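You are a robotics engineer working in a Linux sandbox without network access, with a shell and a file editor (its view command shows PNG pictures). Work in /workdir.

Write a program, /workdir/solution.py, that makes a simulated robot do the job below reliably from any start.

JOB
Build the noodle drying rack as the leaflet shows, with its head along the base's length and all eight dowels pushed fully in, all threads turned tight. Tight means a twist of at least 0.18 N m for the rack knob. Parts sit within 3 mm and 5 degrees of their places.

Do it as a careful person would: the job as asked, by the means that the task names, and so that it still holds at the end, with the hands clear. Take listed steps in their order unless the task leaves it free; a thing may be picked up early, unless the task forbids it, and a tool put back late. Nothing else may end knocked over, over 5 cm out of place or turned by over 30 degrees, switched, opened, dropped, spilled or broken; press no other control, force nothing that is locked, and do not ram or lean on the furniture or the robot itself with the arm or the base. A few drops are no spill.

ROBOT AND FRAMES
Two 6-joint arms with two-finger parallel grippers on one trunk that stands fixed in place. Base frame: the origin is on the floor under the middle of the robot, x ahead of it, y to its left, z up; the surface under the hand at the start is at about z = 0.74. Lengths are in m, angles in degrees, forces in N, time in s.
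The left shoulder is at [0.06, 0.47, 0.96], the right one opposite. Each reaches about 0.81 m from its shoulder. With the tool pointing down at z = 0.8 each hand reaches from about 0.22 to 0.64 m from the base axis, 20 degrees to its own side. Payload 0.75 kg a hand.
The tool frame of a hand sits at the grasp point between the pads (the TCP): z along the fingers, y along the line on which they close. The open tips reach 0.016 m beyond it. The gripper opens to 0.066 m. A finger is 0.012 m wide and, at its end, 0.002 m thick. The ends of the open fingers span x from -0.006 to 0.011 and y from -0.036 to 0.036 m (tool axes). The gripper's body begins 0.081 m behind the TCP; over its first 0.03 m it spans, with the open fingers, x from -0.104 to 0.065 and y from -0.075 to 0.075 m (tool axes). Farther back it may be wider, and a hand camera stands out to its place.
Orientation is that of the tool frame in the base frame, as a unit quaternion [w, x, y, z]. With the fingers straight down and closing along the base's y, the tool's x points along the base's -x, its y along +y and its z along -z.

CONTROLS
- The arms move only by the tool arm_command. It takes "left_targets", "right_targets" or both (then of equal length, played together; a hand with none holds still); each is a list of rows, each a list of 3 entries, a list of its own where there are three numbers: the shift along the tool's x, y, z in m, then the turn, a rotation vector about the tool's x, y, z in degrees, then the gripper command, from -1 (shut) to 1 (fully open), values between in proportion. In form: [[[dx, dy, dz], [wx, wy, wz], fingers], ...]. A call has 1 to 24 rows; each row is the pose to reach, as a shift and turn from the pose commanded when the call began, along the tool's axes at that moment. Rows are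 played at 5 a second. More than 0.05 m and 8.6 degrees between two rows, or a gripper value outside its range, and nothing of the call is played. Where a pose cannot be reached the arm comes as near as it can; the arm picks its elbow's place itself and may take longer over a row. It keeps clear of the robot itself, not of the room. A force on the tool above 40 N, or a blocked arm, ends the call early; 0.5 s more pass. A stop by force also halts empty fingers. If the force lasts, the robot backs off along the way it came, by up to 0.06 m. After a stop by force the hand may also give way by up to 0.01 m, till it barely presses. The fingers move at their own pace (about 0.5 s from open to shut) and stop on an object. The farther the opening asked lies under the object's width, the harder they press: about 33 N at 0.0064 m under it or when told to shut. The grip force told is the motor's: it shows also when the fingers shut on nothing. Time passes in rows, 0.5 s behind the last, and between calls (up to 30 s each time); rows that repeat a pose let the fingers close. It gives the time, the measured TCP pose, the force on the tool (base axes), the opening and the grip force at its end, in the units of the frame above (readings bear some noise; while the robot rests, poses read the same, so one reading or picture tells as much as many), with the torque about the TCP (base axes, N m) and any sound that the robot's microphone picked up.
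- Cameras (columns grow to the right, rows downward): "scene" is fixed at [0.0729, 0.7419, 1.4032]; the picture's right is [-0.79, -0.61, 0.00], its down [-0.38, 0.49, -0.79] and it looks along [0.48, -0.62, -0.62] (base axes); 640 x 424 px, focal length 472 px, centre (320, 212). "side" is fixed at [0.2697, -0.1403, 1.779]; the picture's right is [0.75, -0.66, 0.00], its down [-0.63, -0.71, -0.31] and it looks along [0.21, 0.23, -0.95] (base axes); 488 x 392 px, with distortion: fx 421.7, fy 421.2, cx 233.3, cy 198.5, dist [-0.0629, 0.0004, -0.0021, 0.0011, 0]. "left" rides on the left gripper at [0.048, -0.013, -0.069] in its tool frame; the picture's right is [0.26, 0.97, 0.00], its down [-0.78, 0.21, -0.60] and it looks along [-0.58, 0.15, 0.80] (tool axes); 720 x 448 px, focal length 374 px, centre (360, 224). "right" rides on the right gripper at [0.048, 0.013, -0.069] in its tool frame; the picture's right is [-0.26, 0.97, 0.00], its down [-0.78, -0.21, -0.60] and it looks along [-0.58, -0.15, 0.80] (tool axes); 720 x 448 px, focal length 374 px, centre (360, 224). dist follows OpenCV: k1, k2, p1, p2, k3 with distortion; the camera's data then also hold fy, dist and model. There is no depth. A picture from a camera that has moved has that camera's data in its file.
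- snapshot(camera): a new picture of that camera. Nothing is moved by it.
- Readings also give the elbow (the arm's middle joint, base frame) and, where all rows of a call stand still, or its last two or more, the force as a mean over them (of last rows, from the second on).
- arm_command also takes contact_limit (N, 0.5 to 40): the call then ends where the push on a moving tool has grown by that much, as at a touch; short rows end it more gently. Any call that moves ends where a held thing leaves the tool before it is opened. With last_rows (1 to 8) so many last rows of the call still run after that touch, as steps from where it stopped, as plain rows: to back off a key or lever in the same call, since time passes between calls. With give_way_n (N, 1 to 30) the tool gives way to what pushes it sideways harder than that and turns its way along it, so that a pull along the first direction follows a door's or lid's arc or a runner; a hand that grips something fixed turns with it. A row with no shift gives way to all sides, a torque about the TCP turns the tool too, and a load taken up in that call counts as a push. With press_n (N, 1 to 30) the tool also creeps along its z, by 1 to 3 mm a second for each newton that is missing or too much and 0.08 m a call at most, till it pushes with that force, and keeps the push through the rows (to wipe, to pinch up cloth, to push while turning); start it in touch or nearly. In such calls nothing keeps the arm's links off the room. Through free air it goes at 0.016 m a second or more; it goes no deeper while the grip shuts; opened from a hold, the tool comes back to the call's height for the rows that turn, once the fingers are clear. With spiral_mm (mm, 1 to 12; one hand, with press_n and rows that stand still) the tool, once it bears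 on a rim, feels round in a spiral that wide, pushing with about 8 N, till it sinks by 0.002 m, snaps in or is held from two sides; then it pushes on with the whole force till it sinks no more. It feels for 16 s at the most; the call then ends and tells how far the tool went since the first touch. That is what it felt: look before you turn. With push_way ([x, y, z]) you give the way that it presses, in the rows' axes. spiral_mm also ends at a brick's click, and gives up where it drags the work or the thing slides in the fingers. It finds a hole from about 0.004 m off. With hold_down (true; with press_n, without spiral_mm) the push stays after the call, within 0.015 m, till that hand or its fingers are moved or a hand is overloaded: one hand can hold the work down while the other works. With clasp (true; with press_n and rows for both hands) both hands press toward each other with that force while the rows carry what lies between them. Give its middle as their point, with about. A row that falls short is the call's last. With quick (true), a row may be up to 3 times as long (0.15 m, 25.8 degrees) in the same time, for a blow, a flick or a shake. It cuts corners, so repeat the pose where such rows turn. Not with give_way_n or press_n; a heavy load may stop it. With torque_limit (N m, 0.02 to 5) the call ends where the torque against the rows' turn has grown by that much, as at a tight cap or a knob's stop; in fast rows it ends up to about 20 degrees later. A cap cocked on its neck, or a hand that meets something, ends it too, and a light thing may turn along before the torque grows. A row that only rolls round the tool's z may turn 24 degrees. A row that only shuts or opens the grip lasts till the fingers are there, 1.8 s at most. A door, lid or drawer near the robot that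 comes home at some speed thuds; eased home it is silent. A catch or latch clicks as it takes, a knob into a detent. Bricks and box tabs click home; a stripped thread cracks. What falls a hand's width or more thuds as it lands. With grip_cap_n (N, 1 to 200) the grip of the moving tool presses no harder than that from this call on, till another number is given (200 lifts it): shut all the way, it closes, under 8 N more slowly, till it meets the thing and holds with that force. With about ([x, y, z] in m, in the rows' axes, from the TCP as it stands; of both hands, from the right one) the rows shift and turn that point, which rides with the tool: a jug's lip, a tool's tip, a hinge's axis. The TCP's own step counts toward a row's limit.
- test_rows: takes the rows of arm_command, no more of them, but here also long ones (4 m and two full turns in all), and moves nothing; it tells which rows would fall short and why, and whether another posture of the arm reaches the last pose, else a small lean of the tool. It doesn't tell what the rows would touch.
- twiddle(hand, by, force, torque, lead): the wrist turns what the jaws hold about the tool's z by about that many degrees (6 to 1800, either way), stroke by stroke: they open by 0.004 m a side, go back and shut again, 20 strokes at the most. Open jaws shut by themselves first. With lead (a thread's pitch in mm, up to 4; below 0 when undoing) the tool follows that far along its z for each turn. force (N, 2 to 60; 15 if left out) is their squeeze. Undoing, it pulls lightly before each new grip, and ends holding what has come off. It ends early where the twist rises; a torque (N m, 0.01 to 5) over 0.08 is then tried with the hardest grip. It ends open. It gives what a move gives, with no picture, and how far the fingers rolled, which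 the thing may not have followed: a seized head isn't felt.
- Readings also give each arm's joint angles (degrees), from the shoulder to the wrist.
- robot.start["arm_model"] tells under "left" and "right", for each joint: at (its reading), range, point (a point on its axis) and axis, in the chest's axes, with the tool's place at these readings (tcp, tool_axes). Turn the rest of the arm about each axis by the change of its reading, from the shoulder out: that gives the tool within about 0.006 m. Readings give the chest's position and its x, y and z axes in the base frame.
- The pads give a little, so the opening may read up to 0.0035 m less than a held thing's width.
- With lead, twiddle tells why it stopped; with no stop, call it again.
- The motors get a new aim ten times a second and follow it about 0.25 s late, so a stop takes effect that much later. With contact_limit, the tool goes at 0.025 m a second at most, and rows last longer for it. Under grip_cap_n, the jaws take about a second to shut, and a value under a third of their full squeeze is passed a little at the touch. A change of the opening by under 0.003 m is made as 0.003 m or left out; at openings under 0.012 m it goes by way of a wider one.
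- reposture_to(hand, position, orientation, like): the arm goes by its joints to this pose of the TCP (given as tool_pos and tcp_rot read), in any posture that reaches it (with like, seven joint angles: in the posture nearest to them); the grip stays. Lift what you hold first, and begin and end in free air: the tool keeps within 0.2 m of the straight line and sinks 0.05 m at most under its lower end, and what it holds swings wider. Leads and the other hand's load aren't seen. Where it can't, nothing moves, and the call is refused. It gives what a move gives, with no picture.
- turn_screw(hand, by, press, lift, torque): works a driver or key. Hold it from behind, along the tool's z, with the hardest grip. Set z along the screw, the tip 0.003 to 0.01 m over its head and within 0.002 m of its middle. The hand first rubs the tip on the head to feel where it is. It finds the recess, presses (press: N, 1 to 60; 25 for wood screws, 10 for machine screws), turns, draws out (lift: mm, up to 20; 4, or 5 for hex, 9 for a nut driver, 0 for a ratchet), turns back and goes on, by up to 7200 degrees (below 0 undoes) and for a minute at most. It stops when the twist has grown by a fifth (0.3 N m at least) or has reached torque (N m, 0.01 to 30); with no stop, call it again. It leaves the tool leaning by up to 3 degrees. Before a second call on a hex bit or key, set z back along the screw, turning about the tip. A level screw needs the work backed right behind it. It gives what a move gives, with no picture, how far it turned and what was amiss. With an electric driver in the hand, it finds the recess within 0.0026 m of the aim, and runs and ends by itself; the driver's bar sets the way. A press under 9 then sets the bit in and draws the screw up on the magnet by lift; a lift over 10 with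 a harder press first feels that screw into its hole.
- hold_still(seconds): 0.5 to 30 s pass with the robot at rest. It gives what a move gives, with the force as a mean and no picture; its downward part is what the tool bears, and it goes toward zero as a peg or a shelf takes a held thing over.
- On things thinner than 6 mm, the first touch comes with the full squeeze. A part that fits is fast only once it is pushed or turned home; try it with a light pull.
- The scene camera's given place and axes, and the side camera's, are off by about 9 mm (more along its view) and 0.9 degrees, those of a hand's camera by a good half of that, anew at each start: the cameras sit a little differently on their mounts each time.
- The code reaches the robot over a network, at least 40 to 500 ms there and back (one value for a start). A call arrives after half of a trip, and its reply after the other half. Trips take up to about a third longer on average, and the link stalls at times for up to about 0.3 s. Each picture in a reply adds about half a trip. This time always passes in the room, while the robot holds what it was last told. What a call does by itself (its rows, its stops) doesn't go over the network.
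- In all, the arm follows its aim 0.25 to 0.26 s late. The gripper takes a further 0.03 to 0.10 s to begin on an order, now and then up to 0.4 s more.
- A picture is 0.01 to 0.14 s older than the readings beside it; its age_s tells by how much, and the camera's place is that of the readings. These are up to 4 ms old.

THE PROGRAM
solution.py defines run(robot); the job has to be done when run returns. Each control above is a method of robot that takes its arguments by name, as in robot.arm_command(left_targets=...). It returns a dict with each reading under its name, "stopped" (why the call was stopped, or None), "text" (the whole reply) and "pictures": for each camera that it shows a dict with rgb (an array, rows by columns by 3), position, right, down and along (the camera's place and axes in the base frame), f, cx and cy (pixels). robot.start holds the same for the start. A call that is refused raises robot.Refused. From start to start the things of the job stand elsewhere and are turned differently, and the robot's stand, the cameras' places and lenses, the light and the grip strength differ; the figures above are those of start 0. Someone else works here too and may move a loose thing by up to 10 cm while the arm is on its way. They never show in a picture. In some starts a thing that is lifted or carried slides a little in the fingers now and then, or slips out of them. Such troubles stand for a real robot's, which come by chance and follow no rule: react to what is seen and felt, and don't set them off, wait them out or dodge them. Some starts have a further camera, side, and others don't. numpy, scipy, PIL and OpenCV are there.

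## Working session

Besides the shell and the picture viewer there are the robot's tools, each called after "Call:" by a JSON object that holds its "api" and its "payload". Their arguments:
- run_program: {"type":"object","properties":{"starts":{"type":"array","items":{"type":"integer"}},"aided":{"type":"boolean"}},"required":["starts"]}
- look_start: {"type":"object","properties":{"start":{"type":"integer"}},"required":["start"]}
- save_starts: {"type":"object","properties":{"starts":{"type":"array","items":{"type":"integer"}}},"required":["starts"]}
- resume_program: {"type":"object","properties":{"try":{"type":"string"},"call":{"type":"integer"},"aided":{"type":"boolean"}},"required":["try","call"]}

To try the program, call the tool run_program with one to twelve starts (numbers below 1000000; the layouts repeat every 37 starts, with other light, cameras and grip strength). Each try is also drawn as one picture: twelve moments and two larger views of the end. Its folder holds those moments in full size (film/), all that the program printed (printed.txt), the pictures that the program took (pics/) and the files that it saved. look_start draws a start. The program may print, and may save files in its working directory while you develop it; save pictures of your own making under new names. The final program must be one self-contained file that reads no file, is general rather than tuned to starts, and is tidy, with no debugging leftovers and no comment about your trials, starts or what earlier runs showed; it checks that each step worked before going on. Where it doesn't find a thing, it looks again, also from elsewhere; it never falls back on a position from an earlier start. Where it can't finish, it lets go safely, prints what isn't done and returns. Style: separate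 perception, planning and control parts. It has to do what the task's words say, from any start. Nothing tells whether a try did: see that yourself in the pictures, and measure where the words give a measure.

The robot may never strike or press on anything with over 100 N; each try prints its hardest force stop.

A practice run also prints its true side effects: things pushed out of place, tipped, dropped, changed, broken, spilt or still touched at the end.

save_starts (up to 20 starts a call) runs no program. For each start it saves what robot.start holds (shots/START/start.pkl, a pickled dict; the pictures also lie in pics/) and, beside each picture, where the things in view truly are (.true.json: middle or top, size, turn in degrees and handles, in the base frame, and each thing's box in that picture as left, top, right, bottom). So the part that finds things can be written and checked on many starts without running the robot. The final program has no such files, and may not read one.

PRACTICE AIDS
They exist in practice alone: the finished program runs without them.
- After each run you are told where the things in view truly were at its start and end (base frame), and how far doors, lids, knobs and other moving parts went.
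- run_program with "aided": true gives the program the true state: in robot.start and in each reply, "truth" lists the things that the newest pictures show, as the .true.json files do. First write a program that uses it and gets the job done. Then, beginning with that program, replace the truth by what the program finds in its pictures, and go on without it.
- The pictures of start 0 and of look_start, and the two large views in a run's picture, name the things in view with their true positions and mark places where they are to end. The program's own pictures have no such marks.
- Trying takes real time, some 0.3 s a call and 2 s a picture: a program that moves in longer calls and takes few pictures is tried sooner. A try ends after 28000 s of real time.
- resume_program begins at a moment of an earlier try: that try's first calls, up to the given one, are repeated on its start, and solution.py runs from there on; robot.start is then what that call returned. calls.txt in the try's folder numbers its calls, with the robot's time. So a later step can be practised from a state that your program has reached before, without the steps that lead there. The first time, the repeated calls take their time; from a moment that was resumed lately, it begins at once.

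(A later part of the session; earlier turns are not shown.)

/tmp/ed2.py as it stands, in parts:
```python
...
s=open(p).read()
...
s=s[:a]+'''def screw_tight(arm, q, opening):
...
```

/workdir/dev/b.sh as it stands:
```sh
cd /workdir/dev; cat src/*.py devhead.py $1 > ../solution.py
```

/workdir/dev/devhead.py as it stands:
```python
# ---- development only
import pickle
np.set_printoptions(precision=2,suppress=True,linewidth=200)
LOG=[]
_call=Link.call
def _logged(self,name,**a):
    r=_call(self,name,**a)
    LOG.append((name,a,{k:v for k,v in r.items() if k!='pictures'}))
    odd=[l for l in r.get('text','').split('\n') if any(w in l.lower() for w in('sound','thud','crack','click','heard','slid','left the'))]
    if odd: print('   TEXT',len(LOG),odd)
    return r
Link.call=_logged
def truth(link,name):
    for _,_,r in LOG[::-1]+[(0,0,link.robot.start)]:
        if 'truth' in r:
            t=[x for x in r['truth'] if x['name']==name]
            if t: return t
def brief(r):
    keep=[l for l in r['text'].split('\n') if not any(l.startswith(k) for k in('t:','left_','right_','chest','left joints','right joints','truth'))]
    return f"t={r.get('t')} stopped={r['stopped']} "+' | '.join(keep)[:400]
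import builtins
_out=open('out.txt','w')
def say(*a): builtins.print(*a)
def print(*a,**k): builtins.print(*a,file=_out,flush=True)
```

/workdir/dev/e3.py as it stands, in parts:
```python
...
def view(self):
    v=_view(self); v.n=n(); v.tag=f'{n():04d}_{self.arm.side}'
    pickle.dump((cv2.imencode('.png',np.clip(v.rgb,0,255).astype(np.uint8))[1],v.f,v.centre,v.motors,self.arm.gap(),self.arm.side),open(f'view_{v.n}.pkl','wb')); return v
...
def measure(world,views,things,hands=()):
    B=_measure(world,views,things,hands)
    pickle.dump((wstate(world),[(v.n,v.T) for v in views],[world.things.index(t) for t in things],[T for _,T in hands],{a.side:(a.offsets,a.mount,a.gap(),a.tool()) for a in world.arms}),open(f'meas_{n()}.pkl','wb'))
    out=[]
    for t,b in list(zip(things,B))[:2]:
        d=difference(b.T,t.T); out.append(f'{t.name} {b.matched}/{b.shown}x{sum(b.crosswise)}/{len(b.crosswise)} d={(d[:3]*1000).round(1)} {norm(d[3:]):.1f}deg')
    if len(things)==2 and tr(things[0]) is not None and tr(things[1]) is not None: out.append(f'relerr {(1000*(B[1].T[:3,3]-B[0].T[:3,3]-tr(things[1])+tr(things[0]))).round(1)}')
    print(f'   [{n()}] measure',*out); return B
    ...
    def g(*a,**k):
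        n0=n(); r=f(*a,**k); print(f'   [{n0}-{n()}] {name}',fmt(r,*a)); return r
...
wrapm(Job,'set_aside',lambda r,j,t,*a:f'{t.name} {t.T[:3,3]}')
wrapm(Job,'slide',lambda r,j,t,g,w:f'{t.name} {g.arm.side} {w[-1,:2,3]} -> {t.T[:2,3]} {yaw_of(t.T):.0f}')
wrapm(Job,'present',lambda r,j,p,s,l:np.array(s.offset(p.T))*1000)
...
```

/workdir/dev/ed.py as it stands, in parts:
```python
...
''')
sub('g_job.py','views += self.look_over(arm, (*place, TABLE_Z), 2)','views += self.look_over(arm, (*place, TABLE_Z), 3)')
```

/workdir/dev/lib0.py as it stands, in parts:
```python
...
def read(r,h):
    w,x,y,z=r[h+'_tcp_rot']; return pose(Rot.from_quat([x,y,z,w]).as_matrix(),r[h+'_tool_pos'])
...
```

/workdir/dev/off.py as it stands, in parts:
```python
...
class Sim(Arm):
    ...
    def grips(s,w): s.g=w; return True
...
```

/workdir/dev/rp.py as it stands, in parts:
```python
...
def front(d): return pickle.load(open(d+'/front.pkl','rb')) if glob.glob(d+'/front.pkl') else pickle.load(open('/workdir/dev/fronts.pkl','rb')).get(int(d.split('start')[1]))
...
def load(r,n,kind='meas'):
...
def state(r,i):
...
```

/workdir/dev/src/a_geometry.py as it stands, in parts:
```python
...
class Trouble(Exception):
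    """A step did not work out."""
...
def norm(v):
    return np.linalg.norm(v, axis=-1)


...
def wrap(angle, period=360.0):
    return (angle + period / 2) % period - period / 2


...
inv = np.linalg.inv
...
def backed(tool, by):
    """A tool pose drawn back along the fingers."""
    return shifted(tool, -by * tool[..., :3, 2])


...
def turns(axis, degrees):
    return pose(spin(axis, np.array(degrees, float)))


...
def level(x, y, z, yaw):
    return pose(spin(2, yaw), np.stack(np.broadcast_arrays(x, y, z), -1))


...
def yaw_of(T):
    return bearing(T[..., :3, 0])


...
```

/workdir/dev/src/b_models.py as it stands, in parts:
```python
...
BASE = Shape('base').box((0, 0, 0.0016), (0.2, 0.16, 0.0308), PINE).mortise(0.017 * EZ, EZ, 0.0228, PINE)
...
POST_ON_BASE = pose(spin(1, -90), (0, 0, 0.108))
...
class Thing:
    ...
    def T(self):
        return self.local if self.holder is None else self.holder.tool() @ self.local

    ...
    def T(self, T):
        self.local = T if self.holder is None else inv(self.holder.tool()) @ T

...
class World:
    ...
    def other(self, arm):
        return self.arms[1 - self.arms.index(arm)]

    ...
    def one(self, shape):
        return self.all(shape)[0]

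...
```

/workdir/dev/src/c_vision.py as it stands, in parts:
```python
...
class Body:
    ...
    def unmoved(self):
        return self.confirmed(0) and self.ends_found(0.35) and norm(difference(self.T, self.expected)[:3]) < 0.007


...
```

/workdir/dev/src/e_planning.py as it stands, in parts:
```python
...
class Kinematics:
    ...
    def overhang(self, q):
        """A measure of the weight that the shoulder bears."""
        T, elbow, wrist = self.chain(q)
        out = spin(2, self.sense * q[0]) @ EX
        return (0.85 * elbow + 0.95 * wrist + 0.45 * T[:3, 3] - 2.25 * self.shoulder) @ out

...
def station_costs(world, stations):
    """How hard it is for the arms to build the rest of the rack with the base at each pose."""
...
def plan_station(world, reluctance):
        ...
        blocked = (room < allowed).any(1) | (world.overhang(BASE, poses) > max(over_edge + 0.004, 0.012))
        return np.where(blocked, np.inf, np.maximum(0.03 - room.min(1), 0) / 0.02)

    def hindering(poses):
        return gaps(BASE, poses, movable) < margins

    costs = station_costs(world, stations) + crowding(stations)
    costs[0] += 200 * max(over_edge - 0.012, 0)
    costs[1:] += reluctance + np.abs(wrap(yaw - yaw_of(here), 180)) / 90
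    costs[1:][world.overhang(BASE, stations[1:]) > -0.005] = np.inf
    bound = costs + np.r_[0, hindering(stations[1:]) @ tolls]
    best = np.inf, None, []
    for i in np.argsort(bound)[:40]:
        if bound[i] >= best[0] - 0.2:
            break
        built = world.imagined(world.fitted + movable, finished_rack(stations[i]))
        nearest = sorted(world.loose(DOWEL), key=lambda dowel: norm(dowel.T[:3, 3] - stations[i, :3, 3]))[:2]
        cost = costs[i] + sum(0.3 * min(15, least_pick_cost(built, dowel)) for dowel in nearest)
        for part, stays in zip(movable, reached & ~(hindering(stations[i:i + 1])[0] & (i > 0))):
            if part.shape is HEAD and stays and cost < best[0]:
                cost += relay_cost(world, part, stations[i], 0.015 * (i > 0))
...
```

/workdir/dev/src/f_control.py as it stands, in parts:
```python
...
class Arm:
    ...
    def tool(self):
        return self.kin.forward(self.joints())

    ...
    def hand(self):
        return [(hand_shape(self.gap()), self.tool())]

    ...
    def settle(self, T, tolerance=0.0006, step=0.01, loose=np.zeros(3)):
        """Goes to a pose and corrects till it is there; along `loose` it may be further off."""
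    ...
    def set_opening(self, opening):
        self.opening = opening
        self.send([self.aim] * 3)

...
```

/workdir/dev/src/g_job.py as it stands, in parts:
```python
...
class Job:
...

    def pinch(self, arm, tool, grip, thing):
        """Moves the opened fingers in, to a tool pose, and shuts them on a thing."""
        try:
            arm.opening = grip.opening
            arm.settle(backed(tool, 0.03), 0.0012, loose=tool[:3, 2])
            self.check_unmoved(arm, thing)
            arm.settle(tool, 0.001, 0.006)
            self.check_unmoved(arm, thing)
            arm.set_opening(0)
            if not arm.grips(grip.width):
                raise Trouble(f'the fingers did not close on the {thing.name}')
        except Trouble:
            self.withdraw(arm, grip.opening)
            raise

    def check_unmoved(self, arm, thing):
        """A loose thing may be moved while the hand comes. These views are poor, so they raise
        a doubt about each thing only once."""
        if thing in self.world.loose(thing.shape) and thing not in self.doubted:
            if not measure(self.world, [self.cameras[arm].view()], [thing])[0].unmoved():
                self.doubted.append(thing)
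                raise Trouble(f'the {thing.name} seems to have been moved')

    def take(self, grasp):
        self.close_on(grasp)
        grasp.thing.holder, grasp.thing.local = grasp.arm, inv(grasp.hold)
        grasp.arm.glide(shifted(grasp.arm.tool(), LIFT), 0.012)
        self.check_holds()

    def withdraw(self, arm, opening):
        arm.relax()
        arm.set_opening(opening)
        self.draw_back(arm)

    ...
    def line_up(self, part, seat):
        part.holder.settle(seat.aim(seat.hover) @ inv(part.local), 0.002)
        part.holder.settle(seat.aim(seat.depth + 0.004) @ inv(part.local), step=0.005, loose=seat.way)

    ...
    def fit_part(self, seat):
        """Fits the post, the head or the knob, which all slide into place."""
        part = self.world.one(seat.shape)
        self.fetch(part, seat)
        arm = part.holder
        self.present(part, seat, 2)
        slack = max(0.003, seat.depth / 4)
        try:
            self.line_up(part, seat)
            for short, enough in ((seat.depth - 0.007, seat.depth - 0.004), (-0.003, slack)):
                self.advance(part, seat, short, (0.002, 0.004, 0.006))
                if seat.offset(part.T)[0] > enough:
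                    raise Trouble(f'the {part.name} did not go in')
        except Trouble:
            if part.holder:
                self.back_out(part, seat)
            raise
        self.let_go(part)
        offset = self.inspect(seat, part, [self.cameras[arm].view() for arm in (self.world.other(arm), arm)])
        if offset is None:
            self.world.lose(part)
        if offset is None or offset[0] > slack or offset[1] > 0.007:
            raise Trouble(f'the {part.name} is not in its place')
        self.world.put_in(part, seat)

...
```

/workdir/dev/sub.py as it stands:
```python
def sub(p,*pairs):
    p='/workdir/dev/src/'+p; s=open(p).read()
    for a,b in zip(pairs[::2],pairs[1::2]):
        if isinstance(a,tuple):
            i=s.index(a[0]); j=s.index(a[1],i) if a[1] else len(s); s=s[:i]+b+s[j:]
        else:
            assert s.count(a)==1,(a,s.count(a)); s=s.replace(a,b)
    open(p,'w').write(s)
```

```bash
cd /workdir/dev; export OMP_NUM_THREADS=1; cat > t55.py <<'EOF'
from rp import *
import re,os
for d in sorted(glob.glob('/workdir/runs/04[01234]_start*')):
    if not os.path.exists(d+'/log.pkl'): continue
    st0,LOG=pickle.load(open(d+'/log.pkl','rb')); txt=open(d+'/out.txt').read()
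    busy=[(int(a),int(b)) for a,b in re.findall(r'\[(\d+)-(\d+)\] slide base',txt)]; steps=[(int(b),int(a)) for a,b in re.findall(r'== (\d+) .* call (\d+)',txt)]
    last=None
    for i,(name,a,rep) in enumerate(LOG):
        for x in rep.get('truth',[]):
            if x['name']=='rack base' and name=='snapshot':
                c=np.array(x['centre'])
                if last is not None and norm(c-last[1])>.012 and not any(a<=i+1<=b+1 for a,b in busy): print(d[-11:],last[0],i+1,round(norm(c-last[1]),3),'step',max(s for s in steps if s[0]<=i+1))
                last=(i+1,c)
EOF
python t55.py; cat > t56.py <<'EOF'
from rp import *
W=state('44:15',4); print(W.front[:3,3],yaw_of(W.front),W.one(BASE).T[:3,3],yaw_of(W.one(BASE).T))
for x in (.42,.43,.44,.45):
  for y in (-.112,-.098):
    S=level(x,y,.757,np.array([-14,-7,0,3,6,9,18,27.]))
    print(x,y,station_costs(W,S).round(1),(W.overhang(BASE,S)*1000).round(0))
EOF
python t56.py
```

```text
041_start33 88 101 0.108 step (85, 3)
041_start34 99 110 0.117 step (78, 3)
042_start33 81 100 0.162 step (78, 3)
042_start41 106 125 0.165 step (82, 3)
044_start48 75 79 0.053 step (56, 2)
[0.318 0.    0.74 ] 0.0 [ 0.441 -0.099  0.757] 6.871496819638048
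0.42 -0.112 [inf inf inf inf 2.4 1.2 0.6 inf] [14.  7. -2.  2.  6.  9. 18. 23.]
0.42 -0.098 [inf inf inf 2.3 1.3 0.9 0.8 inf] [14.  7. -2.  2.  6.  9. 18. 23.]
0.43 -0.112 [inf inf inf inf inf 2.2 0.8 inf] [  4.  -3. -12.  -8.  -4.  -1.   8.  13.]
0.43 -0.098 [inf inf inf inf 2.2 1.4 1.  inf] [  4.  -3. -12.  -8.  -4.  -1.   8.  13.]
0.44 -0.112 [inf inf inf inf inf inf 1.2 inf] [ -6. -13. -22. -18. -14. -11.  -2.   3.]
0.44 -0.098 [inf inf inf inf 5.5 2.5 1.9 inf] [ -6. -13. -22. -18. -14. -11.  -2.   3.]
0.45 -0.112 [inf inf inf inf inf inf 2.5 inf] [-16. -23. -32. -28. -24. -21. -12.  -7.]
0.45 -0.098 [inf inf inf inf inf 5.8 3.8 inf] [-16. -23. -32. -28. -24. -21. -12.  -7.]
```

```bash
cd /workdir/dev; export OMP_NUM_THREADS=1; python - <<'EOF'
from sub import sub
sub('e_planning.py',
'''    costs[1:] += reluctance + np.abs(wrap(yaw - yaw_of(here), 180)) / 90
    costs[1:][world.overhang(BASE, stations[1:]) > -0.005] = np.inf
''','''    costs[1:] += reluctance + np.abs(wrap(yaw - yaw_of(here), 180)) / 90
    costs[1:] += np.interp(world.overhang(BASE, stations[1:]), (-0.005, 0.005), (0, 1), right=np.inf)
    for mishap in turns(2, (-5, 5)):
        costs[1:] += 0.15 * np.minimum(station_costs(world, stations[1:] @ mishap), 15)
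''')
sub('g_job.py',
('    def pinch(self','    def take(self'),
'''    def pinch(self, arm, tool, grip, thing):
        """Moves the opened fingers in, to a tool pose, and shuts them on a thing."""
        try:
            arm.opening = grip.opening
            for goal, tolerance, step, loose in ((backed(tool, 0.03), 0.0012, 0.01, 1), (tool, 0.001, 0.006, 0)):
                arm.settle(goal, tolerance, step, loose * tool[:3, 2])
                if thing not in self.world.fitted:
                    self.check_unmoved(arm, thing)
            arm.set_opening(0)
            if not arm.grips(grip.width):
                raise Trouble(f'the fingers did not close on the {thing.name}')
        except Trouble:
            self.withdraw(arm, grip.opening)
            raise

    def check_unmoved(self, arm, thing):
        """A thing may be moved while a hand comes. These last views are poor, so they raise a
        doubt about each thing only once."""
        if thing not in self.doubted:
            body, = measure(self.world, [self.cameras[arm].view()], [thing], self.world.other(arm).hand())
            if not body.unmoved():
                self.doubted.append(thing)
                raise Trouble(f'the {thing.name} seems to have been moved')

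''',
'''            self.line_up(part, seat)
            for short, enough''','''            self.line_up(part, seat)
            self.check_unmoved(self.world.other(arm), seat.parent)
            for short, enough''')
s=open('e3.py').read()
s=s.replace("{w[-1,:2,3]} -> {t.T[:2,3]} {yaw_of(t.T):.0f}","{w[-1,:2,3]} turn {wrap(yaw_of(w[-1]@g.turn@g.hold)-yaw_of(w[0]@g.turn@g.hold)):.0f} want {yaw_of(w[-1]@(inv(POST_ON_BASE) if t.shape is BASE else np.eye(4))):.0f} -> {t.T[:2,3]} {yaw_of(t.T):.0f}")
open('e3.py','w').write(s)
EOF
(time LAST=7 python off.py $(seq 0 36)) > o1.txt 2>&1 & cd /workdir/dev; (time LAST=7 SEED=1 python off.py $(seq 0 36)) > o2.txt 2>&1; wait; cut -c1-170 o1.txt; grep "FAIL\|Error\|real" o2.txt | cut -c1-250; grep -o slideb o2.txt | wc -l
```

```text
0 pL1 aside:head hR1 aside:knob kL1 slidebL(0.37,-0.06,-32) slidebR(0.36,-0.07,-0) hR1 kL1 dL1 [143, 1526] 11s
1 pL1 aside:head hR1 aside:knob kR0 slidebL(0.40,-0.10,18) hR1 kR0 dL1 [128, 1426] 7s
2 pL1 slidebL(0.36,-0.07,0) hR1 kL1 dL0 [103, 1121] 7s
3 pL1 aside:head hR1 aside:knob kL0 slidebL(0.38,-0.08,18) hR1 kL2 dL1 [128, 1377] 7s
4 pL1 aside:knob kL1 slidebR(0.35,-0.06,-9) hR1 kL1 dL0 [115, 1206] 5s
5 pL2 aside:head hR1 slidebR(0.40,-0.11,18) hR1 kR0 dL1 [115, 1270] 8s
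6 pL1 slidebR(0.36,-0.06,-9) hR1 kL1 dL1 [103, 1116] 5s
7 pL2 aside:head hR1 slidebR(0.38,-0.10,27) hR1 kL2 dL0 [115, 1229] 7s
8 pL1 slidebR(0.35,-0.06,-9) hR1 kR0 dL1 [103, 1178] 5s
9 pL1 slidebR(0.38,-0.04,0) hR1 kL1 dL1 [101, 1098] 5s
10 pL1 slidebR(0.38,-0.08,0) hR1 kR0 dL1 [101, 1133] 7s
11 pL2 aside:head hR1 aside:knob kR0 slidebR(0.40,-0.14,27) hR1 kR0 dL1 [123, 1380] 7s
12 pL1 aside:knob kL0 slidebL(0.40,0.13,6) aside:head hR1 slidebL(0.37,-0.06,-0) hR1 kL1 dL1 [143, 1671] 16s
13 pL1 slidebR(0.38,-0.11,27) hR1 kL4 dL1 [102, 1106] 7s
14 pL1 slidebL(0.40,-0.07,9) hR1 kL1 dL1 [103, 1126] 5s
15 pL1 aside:head hR1 slidebR(0.43,-0.10,9) hR1 kL2 dL1 [112, 1179] 4s
16 pL1 slidebL(0.40,-0.10,9) hR1 kL1 dL1 [102, 1120] 4s
17 pL1 aside:knob kR1 slidebR(0.35,-0.07,-9) hR1 kR0 dL1 [115, 1299] 8s
18 pL1 aside:head hR1 slidebR(0.37,-0.11,27) hR1 kR0 dL0 [115, 1283] 7s
19 pL1 aside:head hR1 aside:knob kR1 slidebR(0.36,-0.07,-9) hR1 kR0 dL0 [127, 1357] 6s
20 pL5 aside:head hR1 slidebR(0.40,-0.10,9) hR1 kR0 dL1 [108, 1238] 7s
21 pL1 aside:knob kR1 slidebL(0.39,-0.08,0) hR1 kR1 dL1 [116, 1286] 8s
22 pL1 slidebR(0.37,-0.10,27) hR1 kL2 dL1 [101, 1082] 4s
23 pL1 aside:knob kL0 slidebL(0.35,0.04,9) hR2 kL1 dL1 [114, 1312] 6s
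24 pL1 slidebR(0.36,-0.04,27) slidehL(0.54,-0.05,86) hR2 kL1 dL1 [118, 1315] 7s
25 pL1 slidebR(0.40,-0.11,18) hR1 kR1 dL2 [102, 1148] 6s
26 pL1 aside:head hR1 aside:knob kR1 slidebR(0.35,-0.03,0) hR1 kR1 dL1 [125, 1334] 10s
27 pL5 aside:head hR1 aside:knob kR0 slidebR(0.38,-0.11,27) hR1 kR0 dL1 [123, 1340] 7s
28 pL1 aside:knob kR0 slidebR(0.36,-0.08,-29) slidebR(0.36,-0.07,0) hR1 kR0 dL1 [128, 1559] 9s
29 pL1 aside:knob kR0 slidebR(0.36,-0.07,-0) hR1 kR0 dL1 [114, 1300] 7s
30 pR6 aside:knob kR0 slidebR(0.39,-0.08,47) slidebR(0.38,-0.11,27) hR1 kR0 dL1 [125, 1531] 9s
31 pL1 aside:head hR1 slidebL(0.38,-0.08,0) hR1 kL2 dL1 [114, 1298] 6s
32 pL1 aside:head hR1 slidebL(0.36,-0.07,-0) hR1 kL1 dL1 [115, 1291] 6s
33 pL1 aside:head hR1 slidebL(0.35,-0.04,0) hR1 kR2 dL1 [114, 1320] 6s
34 pL1 slidebL(0.42,0.10,-18) hL1 kL1 dL0 [100, 1087] 5s
35 pL1 aside:head hR1 aside:knob kR0 slidebL(0.36,-0.07,-0) hR1 kR0 dL0 [127, 1439] 6s
36 pL1 aside:knob kL0 slidebR(0.36,-0.06,0) hR1 kL1 dL1 [116, 1245] 7s

real	4m12.390s
user	4m3.529s
sys	0m4.522s
real	4m13.618s
41
```

```bash
cd /workdir/dev; sh b.sh e3.py; python -c "import ast;ast.parse(open('/workdir/solution.py').read())"; cat cfg.txt
```

```text
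dict(drop=0.3)
```

Call:
{"api": "run_program", "payload": {"starts": [0,37,48,50,51,43,4,6,8,10,12,15], "aided": true}}

```text
start 0: the program ran to its end; ended at 1534 s after 745 calls; force stops 0; side effects: none; picture: runs/045_start0/film.png
truly, at the start (base frame, m): rack base middle [0.478, 0.086, 0.757], turned -163.0 degrees; rack post middle [0.399, 0.37, 0.755], turned 90.0 degrees; rack head middle [0.366, -0.191, 0.755], turned 4.0 degrees; dowel middle [0.456, 0.342, 0.764], turned -88.0 degrees; dowel middle [0.494, 0.343, 0.764], turned -88.0 degrees; dowel middle [0.532, 0.345, 0.764], turned -88.0 degrees; dowel middle [0.57, 0.346, 0.764], turned -88.0 degrees; dowel middle [0.56, -0.248, 0.764], turned -60.0 degrees; dowel middle [0.594, -0.228, 0.764], turned -60.0 degrees; dowel middle [0.627, -0.209, 0.764], turned -60.0 degrees; dowel middle [0.66, -0.19, 0.764], turned -60.0 degrees; rack knob middle [0.314, 0.091, 0.753], turned 6.0 degrees; dowel rest middle [0.512, 0.344, 0.751], turned -88.0 degrees; dowel rest middle [0.61, -0.219, 0.751], turned -60.0 degrees
truly, at the end (base frame, m): rack base middle [0.384, -0.086, 0.757], turned -96.0 degrees; rack post middle [0.384, -0.086, 0.865], turned -5.0 degrees; rack head middle [0.384, -0.085, 0.955], turned -96.0 degrees; dowel middle [0.307, 0.006, 0.953], turned -98.0 degrees; dowel middle [0.481, -0.012, 0.953], turned -97.0 degrees; dowel middle [0.357, 0.001, 0.953], turned -96.0 degrees; dowel middle [0.429, -0.006, 0.953], turned -96.0 degrees; dowel middle [0.288, -0.159, 0.953], turned -95.0 degrees; dowel middle [0.339, -0.164, 0.953], turned -96.0 degrees; dowel middle [0.461, -0.177, 0.953], turned -97.0 degrees; dowel middle [0.409, -0.172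, 0.953], turned 83.0 degrees; rack knob middle [0.384, -0.086, 0.983], turned -162.0 degrees; dowel rest middle [0.513, 0.344, 0.751], turned -88.0 degrees
calls 745 real 1403 the head onto the post: a move was stopped: stopped in row 7 (right hand): the held thing  | dowel 1 into the left side: dropped on purpose | dowel 1 into the left side: dropped on purpose | The rack is built. |

start 37: the program ran to its end; ended at 2071 s after 812 calls; force stops 0; side effects: none; picture: runs/045_start37/film.png
truly, at the start (base frame, m): rack base middle [0.478, 0.086, 0.757], turned -163.0 degrees; rack post middle [0.399, 0.37, 0.755], turned 90.0 degrees; rack head middle [0.366, -0.191, 0.755], turned 4.0 degrees; dowel middle [0.456, 0.342, 0.764], turned -88.0 degrees; dowel middle [0.494, 0.343, 0.764], turned -88.0 degrees; dowel middle [0.532, 0.345, 0.764], turned -88.0 degrees; dowel middle [0.57, 0.346, 0.764], turned -88.0 degrees; dowel middle [0.56, -0.248, 0.764], turned -60.0 degrees; dowel middle [0.594, -0.228, 0.764], turned -60.0 degrees; dowel middle [0.627, -0.209, 0.764], turned -60.0 degrees; dowel middle [0.66, -0.19, 0.764], turned -60.0 degrees; rack knob middle [0.314, 0.091, 0.753], turned 6.0 degrees; dowel rest middle [0.512, 0.344, 0.751], turned -88.0 degrees
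truly, at the end (base frame, m): rack base middle [0.385, -0.089, 0.757], turned -96.0 degrees; rack post middle [0.385, -0.089, 0.865], turned -5.0 degrees; rack head middle [0.385, -0.089, 0.955], turned -96.0 degrees; dowel middle [0.431, -0.01, 0.953], turned -98.0 degrees; dowel middle [0.359, -0.002, 0.953], turned -97.0 degrees; dowel middle [0.305, 0.003, 0.953], turned -95.0 degrees; dowel middle [0.482, -0.016, 0.953], turned -98.0 degrees; dowel middle [0.289, -0.162, 0.953], turned -95.0 degrees; dowel middle [0.34, -0.168, 0.953], turned -96.0 degrees; dowel middle [0.464, -0.181, 0.953], turned -96.0 degrees; dowel middle [0.411, -0.176, 0.953], turned 83.0 degrees; rack knob middle [0.385, -0.089, 0.983], turned -65.0 degrees; dowel rest middle [0.512, 0.344, 0.751], turned -88.0 degrees
calls 812 real 1793 dowel 1 into the left side: dropped on purpose | dowel 3 into the left side: the dowel did not go into its hole | The rack is built. |

start 48: the program ran to its end; ended at 1742 s after 734 calls; force stops 0; side effects: none; picture: runs/045_start48/film.png
truly, at the start (base frame, m): rack base middle [0.561, 0.003, 0.757], turned -174.0 degrees; rack post middle [0.349, 0.211, 0.755], turned 76.0 degrees; rack head middle [0.386, -0.194, 0.755], turned 156.0 degrees; dowel middle [0.452, 0.252, 0.764], turned -103.0 degrees; dowel middle [0.489, 0.244, 0.764], turned -103.0 degrees; dowel middle [0.526, 0.235, 0.764], turned -103.0 degrees; dowel middle [0.563, 0.227, 0.764], turned -103.0 degrees; dowel middle [0.494, -0.313, 0.764], turned -95.0 degrees; dowel middle [0.534, -0.317, 0.764], turned -95.0 degrees; dowel middle [0.572, -0.32, 0.764], turned -95.0 degrees; dowel middle [0.609, -0.324, 0.764], turned -95.0 degrees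; rack knob middle [0.317, -0.044, 0.753], turned -123.0 degrees; dowel rest middle [0.506, 0.24, 0.751], turned -103.0 degrees; dowel rest middle [0.552, -0.318, 0.751], turned -95.0 degrees
truly, at the end (base frame, m): rack base middle [0.402, -0.163, 0.757], turned 117.0 degrees; rack post middle [0.402, -0.163, 0.865], turned -152.0 degrees; rack head middle [0.402, -0.163, 0.955], turned 117.0 degrees; dowel middle [0.443, -0.048, 0.953], turned -63.0 degrees; dowel middle [0.397, -0.072, 0.953], turned -64.0 degrees; dowel middle [0.286, -0.127, 0.953], turned -64.0 degrees; dowel middle [0.333, -0.105, 0.953], turned -64.0 degrees; dowel middle [0.409, -0.253, 0.953], turned -62.0 degrees; dowel middle [0.519, -0.196, 0.953], turned -62.0 degrees; dowel middle [0.362, -0.283, 0.952], turned -65.0 degrees; dowel middle [0.472, -0.221, 0.953], turned -63.0 degrees; rack knob middle [0.402, -0.163, 0.983], turned -115.0 degrees
calls 734 real 1548 dowel 1 into the right side: dropped on purpose | dowel 4 into the right side: dropped on purpose | The rack is built. |

start 50: the program ran to its end; ended at 1594 s after 621 calls; force stops 0; side effects: none; picture: runs/045_start50/film.png
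truly, at the start (base frame, m): rack base middle [0.442, -0.041, 0.757], turned -177.0 degrees; rack post middle [0.298, 0.216, 0.755], turned 96.0 degrees; rack head middle [0.318, -0.368, 0.755], turned 172.0 degrees; dowel middle [0.396, 0.338, 0.764], turned -108.0 degrees; dowel middle [0.432, 0.326, 0.764], turned -108.0 degrees; dowel middle [0.468, 0.314, 0.764], turned -108.0 degrees; dowel middle [0.505, 0.303, 0.764], turned -108.0 degrees; dowel middle [0.449, -0.314, 0.764], turned -85.0 degrees; dowel middle [0.489, -0.31, 0.764], turned -85.0 degrees; dowel middle [0.527, -0.307, 0.764], turned -85.0 degrees; dowel middle [0.565, -0.304, 0.764], turned -85.0 degrees; rack knob middle [0.587, 0.009, 0.753], turned 81.0 degrees; dowel rest middle [0.45, 0.32, 0.751], turned -108.0 degrees
truly, at the end (base frame, m): rack base middle [0.392, -0.103, 0.757], turned 121.0 degrees; rack post middle [0.392, -0.103, 0.865], turned -149.0 degrees; rack head middle [0.392, -0.103, 0.955], turned 120.0 degrees; dowel middle [0.426, 0.013, 0.953], turned -60.0 degrees; dowel middle [0.382, -0.013, 0.953], turned -61.0 degrees; dowel middle [0.317, -0.05, 0.953], turned -59.0 degrees; dowel middle [0.275, -0.075, 0.953], turned -62.0 degrees; dowel middle [0.509, -0.131, 0.953], turned -60.0 degrees; dowel middle [0.464, -0.157, 0.953], turned -60.0 degrees; dowel middle [0.357, -0.22, 0.953], turned -60.0 degrees; dowel middle [0.402, -0.193, 0.953], turned -60.0 degrees; rack knob middle [0.392, -0.103, 0.983], turned 48.0 degrees; dowel rest middle [0.451, 0.32, 0.751], turned -107.0 degrees
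calls 621 real 1390 The rack is built. |

start 51: the program ran to its end; ended at 1682 s after 739 calls; force stops 0; side effects: none; picture: runs/045_start51/film.png
truly, at the start (base frame, m): rack base middle [0.484, 0.012, 0.757], turned -69.0 degrees; rack post middle [0.351, 0.256, 0.755], turned 86.0 degrees; rack head middle [0.419, -0.287, 0.755], turned -179.0 degrees; dowel middle [0.467, 0.345, 0.764], turned -96.0 degrees; dowel middle [0.505, 0.34, 0.764], turned -96.0 degrees; dowel middle [0.542, 0.336, 0.764], turned -96.0 degrees; dowel middle [0.58, 0.332, 0.764], turned -96.0 degrees; dowel middle [0.549, -0.259, 0.764], turned -95.0 degrees; dowel middle [0.589, -0.262, 0.764], turned -95.0 degrees; dowel middle [0.626, -0.266, 0.764], turned -95.0 degrees; dowel middle [0.664, -0.27, 0.764], turned -95.0 degrees; rack knob middle [0.576, 0.167, 0.753], turned -94.0 degrees; dowel rest middle [0.523, 0.338, 0.751], turned -96.0 degrees; dowel rest middle [0.607, -0.264, 0.751], turned -95.0 degrees
truly, at the end (base frame, m): rack base middle [0.4, -0.105, 0.757], turned -71.0 degrees; rack post middle [0.401, -0.105, 0.865], turned -72.0 degrees; rack head middle [0.401, -0.105, 0.955], turned 108.0 degrees; dowel middle [0.409, -0.015, 0.953], turned -72.0 degrees; dowel middle [0.342, -0.037, 0.953], turned -73.0 degrees; dowel middle [0.291, -0.053, 0.953], turned -72.0 degrees; dowel middle [0.459, 0.0, 0.953], turned -72.0 degrees; dowel middle [0.342, -0.211, 0.953], turned -72.0 degrees; dowel middle [0.39, -0.196, 0.953], turned -74.0 degrees; dowel middle [0.459, -0.174, 0.953], turned -73.0 degrees; dowel middle [0.509, -0.158, 0.953], turned -73.0 degrees; rack knob middle [0.401, -0.105, 0.983], turned -161.0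 degrees; dowel rest middle [0.525, 0.338, 0.751], turned -96.0 degrees
calls 739 real 1595 dowel 1 into the left side: dropped on purpose | dowel 2 into the left side: dropped on purpose | dowel 4 into the left side: the dowel seems to have been moved | dowel 4 into the left side: the dowel did not go into its hole | The rack is built. |

start 43: the program ran to its end; ended at 1432 s after 655 calls; force stops 0; side effects: none; picture: runs/045_start43/film.png
truly, at the start (base frame, m): rack base middle [0.474, -0.012, 0.757], turned 58.0 degrees; rack post middle [0.295, 0.234, 0.755], turned 83.0 degrees; rack head middle [0.329, -0.265, 0.755], turned 0.0 degrees; dowel middle [0.441, 0.269, 0.764], turned -60.0 degrees; dowel middle [0.474, 0.288, 0.764], turned -60.0 degrees; dowel middle [0.507, 0.307, 0.764], turned -60.0 degrees; dowel middle [0.54, 0.327, 0.764], turned -60.0 degrees; dowel middle [0.474, -0.262, 0.764], turned -88.0 degrees; dowel middle [0.514, -0.261, 0.764], turned -88.0 degrees; dowel middle [0.552, -0.259, 0.764], turned -88.0 degrees; dowel middle [0.59, -0.258, 0.764], turned -88.0 degrees; rack knob middle [0.426, 0.155, 0.753], turned 132.0 degrees; dowel rest middle [0.49, 0.297, 0.751], turned -60.0 degrees; dowel rest middle [0.532, -0.26, 0.751], turned -88.0 degrees
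truly, at the end (base frame, m): rack base middle [0.348, -0.039, 0.757], turned 80.0 degrees; rack post middle [0.349, -0.039, 0.865], turned -10.0 degrees; rack head middle [0.348, -0.039, 0.955], turned -101.0 degrees; dowel middle [0.278, 0.059, 0.953], turned -101.0 degrees; dowel middle [0.399, 0.036, 0.953], turned 79.0 degrees; dowel middle [0.329, 0.049, 0.953], turned -101.0 degrees; dowel middle [0.451, 0.026, 0.953], turned -101.0 degrees; dowel middle [0.246, -0.104, 0.953], turned -101.0 degrees; dowel middle [0.297, -0.114, 0.953], turned -101.0 degrees; dowel middle [0.367, -0.127, 0.953], turned -101.0 degrees; dowel middle [0.419, -0.137, 0.953], turned -101.0 degrees; rack knob middle [0.349, -0.039, 0.983], turned 95.0 degrees
calls 655 real 1321 dowel 2 into the left side: dropped on purpose | dowel 4 into the left side: the dowel did not go into its hole | The rack is built. |

start 4: the program ran to its end; ended at 1723 s after 680 calls; force stops 0; side effects: none; picture: runs/045_start4/film.png
truly, at the start (base frame, m): rack base middle [0.52, 0.002, 0.757], turned 33.0 degrees; rack post middle [0.343, 0.262, 0.755], turned 81.0 degrees; rack head middle [0.332, -0.27, 0.755], turned 4.0 degrees; dowel middle [0.452, 0.374, 0.764], turned -120.0 degrees; dowel middle [0.485, 0.355, 0.764], turned -120.0 degrees; dowel middle [0.517, 0.336, 0.764], turned -120.0 degrees; dowel middle [0.55, 0.316, 0.764], turned -120.0 degrees; dowel middle [0.432, -0.285, 0.764], turned -84.0 degrees; dowel middle [0.471, -0.281, 0.764], turned -84.0 degrees; dowel middle [0.509, -0.276, 0.764], turned -84.0 degrees; dowel middle [0.547, -0.272, 0.764], turned -84.0 degrees; rack knob middle [0.315, 0.002, 0.753], turned 169.0 degrees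; dowel rest middle [0.5, 0.346, 0.751], turned -120.0 degrees; dowel rest middle [0.489, -0.279, 0.751], turned -84.0 degrees; leaflet middle [0.79, 0.112, 0.873], turned -91.0 degrees
truly, at the end (base frame, m): rack base middle [0.36, -0.046, 0.757], turned 79.0 degrees; rack post middle [0.36, -0.046, 0.865], turned -11.0 degrees; rack head middle [0.36, -0.046, 0.955], turned 79.0 degrees; dowel middle [0.462, 0.018, 0.953], turned 80.0 degrees; dowel middle [0.414, 0.028, 0.953], turned 77.0 degrees; dowel middle [0.291, 0.052, 0.953], turned 78.0 degrees; dowel middle [0.342, 0.042, 0.953], turned 78.0 degrees; dowel middle [0.429, -0.145, 0.953], turned -103.0 degrees; dowel middle [0.377, -0.135, 0.953], turned -103.0 degrees; dowel middle [0.31, -0.121, 0.953], turned -100.0 degrees; dowel middle [0.258, -0.111, 0.953], turned -101.0 degrees; rack knob middle [0.36, -0.046, 0.983], turned -119.0 degrees; dowel rest middle [0.5, 0.346, 0.751], turned -120.0 degrees
calls 680 real 1514 the head onto the post: the post seems to have been moved | dowel 2 into the left side: dropped on purpose | The rack is built. |

start 6: the program ran to its end; ended at 1544 s after 719 calls; force stops 0; side effects: none; picture: runs/045_start6/film.png
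truly, at the start (base frame, m): rack base middle [0.474, -0.013, 0.757], turned 58.0 degrees; rack post middle [0.295, 0.234, 0.755], turned 83.0 degrees; rack head middle [0.329, -0.265, 0.755], turned 0.0 degrees; dowel middle [0.441, 0.269, 0.764], turned -60.0 degrees; dowel middle [0.474, 0.288, 0.764], turned -60.0 degrees; dowel middle [0.507, 0.307, 0.764], turned -60.0 degrees; dowel middle [0.54, 0.327, 0.764], turned -60.0 degrees; dowel middle [0.474, -0.262, 0.764], turned -88.0 degrees; dowel middle [0.514, -0.261, 0.764], turned -88.0 degrees; dowel middle [0.552, -0.259, 0.764], turned -88.0 degrees; dowel middle [0.59, -0.258, 0.764], turned -88.0 degrees; rack knob middle [0.426, 0.155, 0.753], turned 132.0 degrees; dowel rest middle [0.49, 0.297, 0.751], turned -60.0 degrees; dowel rest middle [0.532, -0.26, 0.751], turned -88.0 degrees
truly, at the end (base frame, m): rack base middle [0.35, -0.039, 0.757], turned 79.0 degrees; rack post middle [0.351, -0.039, 0.865], turned -10.0 degrees; rack head middle [0.351, -0.039, 0.955], turned -100.0 degrees; dowel middle [0.451, 0.028, 0.953], turned -99.0 degrees; dowel middle [0.403, 0.037, 0.953], turned -102.0 degrees; dowel middle [0.28, 0.059, 0.953], turned -102.0 degrees; dowel middle [0.33, 0.05, 0.953], turned -101.0 degrees; dowel middle [0.301, -0.114, 0.953], turned 80.0 degrees; dowel middle [0.371, -0.127, 0.953], turned -100.0 degrees; dowel middle [0.422, -0.136, 0.953], turned -101.0 degrees; dowel middle [0.249, -0.105, 0.953], turned -100.0 degrees; rack knob middle [0.351, -0.039, 0.983], turned -157.0 degrees
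calls 719 real 1401 dowel 2 into the left side: dropped on purpose | dowel 3 into the left side: dropped on purpose | dowel 4 into the left side: dropped on purpose | dowel 2 into the right side: dropped on purpose | The rack is built. |

start 8: the program ran to its end; ended at 1669 s after 733 calls; force stops 0; side effects: none; picture: runs/045_start8/film.png
truly, at the start (base frame, m): rack base middle [0.504, -0.038, 0.757], turned 50.0 degrees; rack post middle [0.295, 0.274, 0.755], turned 103.0 degrees; rack head middle [0.352, -0.376, 0.755], turned -14.0 degrees; dowel middle [0.579, 0.291, 0.764], turned -106.0 degrees; dowel middle [0.616, 0.281, 0.764], turned -106.0 degrees; dowel middle [0.652, 0.27, 0.764], turned -106.0 degrees; dowel middle [0.689, 0.26, 0.764], turned -106.0 degrees; dowel middle [0.475, -0.31, 0.764], turned -105.0 degrees; dowel middle [0.513, -0.32, 0.764], turned -105.0 degrees; dowel middle [0.549, -0.33, 0.764], turned -105.0 degrees; dowel middle [0.586, -0.34, 0.764], turned -105.0 degrees; rack knob middle [0.326, -0.202, 0.753], turned 63.0 degrees; dowel rest middle [0.633, 0.276, 0.751], turned -106.0 degrees; dowel rest middle [0.53, -0.325, 0.751], turned -105.0 degrees
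truly, at the end (base frame, m): rack base middle [0.348, -0.067, 0.757], turned 80.0 degrees; rack post middle [0.348, -0.067, 0.865], turned -9.0 degrees; rack head middle [0.348, -0.067, 0.955], turned -99.0 degrees; dowel middle [0.397, 0.01, 0.953], turned -99.0 degrees; dowel middle [0.273, 0.03, 0.953], turned -97.0 degrees; dowel middle [0.45, 0.001, 0.953], turned -100.0 degrees; dowel middle [0.326, 0.021, 0.953], turned -99.0 degrees; dowel middle [0.248, -0.135, 0.953], turned -99.0 degrees; dowel middle [0.302, -0.143, 0.953], turned -98.0 degrees; dowel middle [0.421, -0.162, 0.953], turned -100.0 degrees; dowel middle [0.371, -0.154, 0.953], turned -99.0 degrees; rack knob middle [0.348, -0.067, 0.983], turned -3.0 degrees
calls 733 real 1537 dowel 1 into the left side: dropped on purpose | dowel 1 into the left side: dropped on purpose | dowel 3 into the left side: dropped on purpose | dowel 3 into the right side: dropped on purpose | The rack is built. |

start 10: the program ran to its end; ended at 1643 s after 780 calls; force stops 0; side effects: none; picture: runs/045_start10/film.png
truly, at the start (base frame, m): rack base middle [0.56, -0.041, 0.757], turned 16.0 degrees; rack post middle [0.424, 0.233, 0.755], turned 91.0 degrees; rack head middle [0.398, -0.329, 0.755], turned 1.0 degrees; dowel middle [0.495, 0.213, 0.764], turned -89.0 degrees; dowel middle [0.533, 0.214, 0.764], turned -89.0 degrees; dowel middle [0.571, 0.215, 0.764], turned -89.0 degrees; dowel middle [0.609, 0.216, 0.764], turned -89.0 degrees; dowel middle [0.486, -0.436, 0.764], turned -76.0 degrees; dowel middle [0.525, -0.426, 0.764], turned -76.0 degrees; dowel middle [0.562, -0.416, 0.764], turned -76.0 degrees; dowel middle [0.598, -0.407, 0.764], turned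 -76.0 degrees; rack knob middle [0.486, -0.263, 0.753], turned -158.0 degrees; dowel rest middle [0.551, 0.215, 0.751], turned -89.0 degrees; dowel rest middle [0.542, -0.421, 0.751], turned -76.0 degrees
truly, at the end (base frame, m): rack base middle [0.387, -0.065, 0.757], turned 78.0 degrees; rack post middle [0.387, -0.065, 0.865], turned -11.0 degrees; rack head middle [0.387, -0.065, 0.955], turned -102.0 degrees; dowel middle [0.371, 0.023, 0.953], turned -103.0 degrees; dowel middle [0.318, 0.034, 0.953], turned -102.0 degrees; dowel middle [0.439, 0.009, 0.953], turned -102.0 degrees; dowel middle [0.488, -0.001, 0.953], turned -100.0 degrees; dowel middle [0.457, -0.164, 0.953], turned 78.0 degrees; dowel middle [0.406, -0.154, 0.953], turned 79.0 degrees; dowel middle [0.337, -0.14, 0.953], turned 80.0 degrees; dowel middle [0.284, -0.129, 0.953], turned 79.0 degrees; rack knob middle [0.387, -0.065, 0.983], turned 87.0 degrees; dowel rest middle [0.543, -0.421, 0.751], turned -75.0 degrees
calls 780 real 1605 dowel 1 into the right side: dropped on purpose | dowel 1 into the right side: the dowel did not go into its hole | dowel 2 into the right side: the dowel did not go into its hole | dowel 3 into the right side: the dowel did not go into its hole | dowel 3 into the right side: the dowel did not go into its hole | The rack is built. |

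start 12: the program ran to its end; ended at 1496 s after 657 calls; force stops 0; side effects: none; picture: runs/045_start12/film.png
truly, at the start (base frame, m): rack base middle [0.591, 0.068, 0.757], turned -1.0 degrees; rack post middle [0.397, 0.237, 0.755], turned 86.0 degrees; rack head middle [0.375, -0.162, 0.755], turned 174.0 degrees; dowel middle [0.486, 0.325, 0.764], turned -89.0 degrees; dowel middle [0.524, 0.325, 0.764], turned -89.0 degrees; dowel middle [0.562, 0.326, 0.764], turned -89.0 degrees; dowel middle [0.6, 0.326, 0.764], turned -89.0 degrees; dowel middle [0.497, -0.173, 0.764], turned -118.0 degrees; dowel middle [0.532, -0.192, 0.764], turned -118.0 degrees; dowel middle [0.566, -0.21, 0.764], turned -118.0 degrees; dowel middle [0.599, -0.227, 0.764], turned -118.0 degrees; rack knob middle [0.361, 0.029, 0.753], turned -67.0 degrees; dowel rest middle [0.542, 0.326, 0.751], turned -89.0 degrees; dowel rest middle [0.548, -0.2, 0.751], turned -118.0 degrees
truly, at the end (base frame, m): rack base middle [0.362, -0.029, 0.757], turned -84.0 degrees; rack post middle [0.362, -0.029, 0.865], turned -83.0 degrees; rack head middle [0.362, -0.029, 0.955], turned 97.0 degrees; dowel middle [0.441, 0.064, 0.953], turned -84.0 degrees; dowel middle [0.318, 0.05, 0.953], turned -84.0 degrees; dowel middle [0.388, 0.058, 0.953], turned -83.0 degrees; dowel middle [0.267, 0.044, 0.953], turned -85.0 degrees; dowel middle [0.336, -0.115, 0.953], turned -83.0 degrees; dowel middle [0.458, -0.101, 0.953], turned -84.0 degrees; dowel middle [0.405, -0.107, 0.953], turned -85.0 degrees; dowel middle [0.285, -0.121, 0.953], turned -83.0 degrees; rack knob middle [0.362, -0.029, 0.983], turned -164.0 degrees
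calls 657 real 1371 the head onto the post: the post seems to have been moved | The rack is built. |

start 15: the program ran to its end; ended at 1884 s after 868 calls; force stops 1, the hardest at 40 N; side effects: none; picture: runs/045_start15/film.png
truly, at the start (base frame, m): rack base middle [0.575, 0.033, 0.757], turned 40.0 degrees; rack post middle [0.392, 0.314, 0.755], turned 78.0 degrees; rack head middle [0.415, -0.247, 0.755], turned -11.0 degrees; dowel middle [0.559, 0.332, 0.764], turned -73.0 degrees; dowel middle [0.596, 0.344, 0.764], turned -73.0 degrees; dowel middle [0.632, 0.355, 0.764], turned -73.0 degrees; dowel middle [0.668, 0.367, 0.764], turned -73.0 degrees; dowel middle [0.561, -0.244, 0.764], turned -120.0 degrees; dowel middle [0.595, -0.263, 0.764], turned -120.0 degrees; dowel middle [0.628, -0.282, 0.764], turned -120.0 degrees; dowel middle [0.661, -0.301, 0.764], turned -120.0 degrees; rack knob middle [0.4, 0.137, 0.753], turned 20.0 degrees; dowel rest middle [0.613, 0.349, 0.751], turned -73.0 degrees
truly, at the end (base frame, m): rack base middle [0.439, -0.104, 0.757], turned 96.0 degrees; rack post middle [0.439, -0.104, 0.865], turned 6.0 degrees; rack head middle [0.439, -0.103, 0.955], turned -85.0 degrees; dowel middle [0.397, -0.024, 0.953], turned -86.0 degrees; dowel middle [0.345, -0.029, 0.953], turned -86.0 degrees; dowel middle [0.467, -0.017, 0.953], turned -85.0 degrees; dowel middle [0.517, -0.013, 0.953], turned -83.0 degrees; dowel middle [0.36, -0.194, 0.953], turned -84.0 degrees; dowel middle [0.482, -0.183, 0.953], turned -86.0 degrees; dowel middle [0.532, -0.178, 0.953], turned -87.0 degrees; dowel middle [0.411, -0.189, 0.953], turned -84.0 degrees; rack knob middle [0.439, -0.104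, 0.983], turned -83.0 degrees
calls 868 real 1646 dowel 2 into the left side: the dowel did not go into its hole | dowel 4 into the left side: the dowel did not go into its hole | dowel 4 into the right side: the left hand does not get to its place | dowel 4 into the right side: the left hand does not get to its place | dowel 4 into the right side: the left hand does not get to its place | dowel 4 into the right side: a move was stopped: stopped in row 9 (left hand): the force o | The rack is built. |
```

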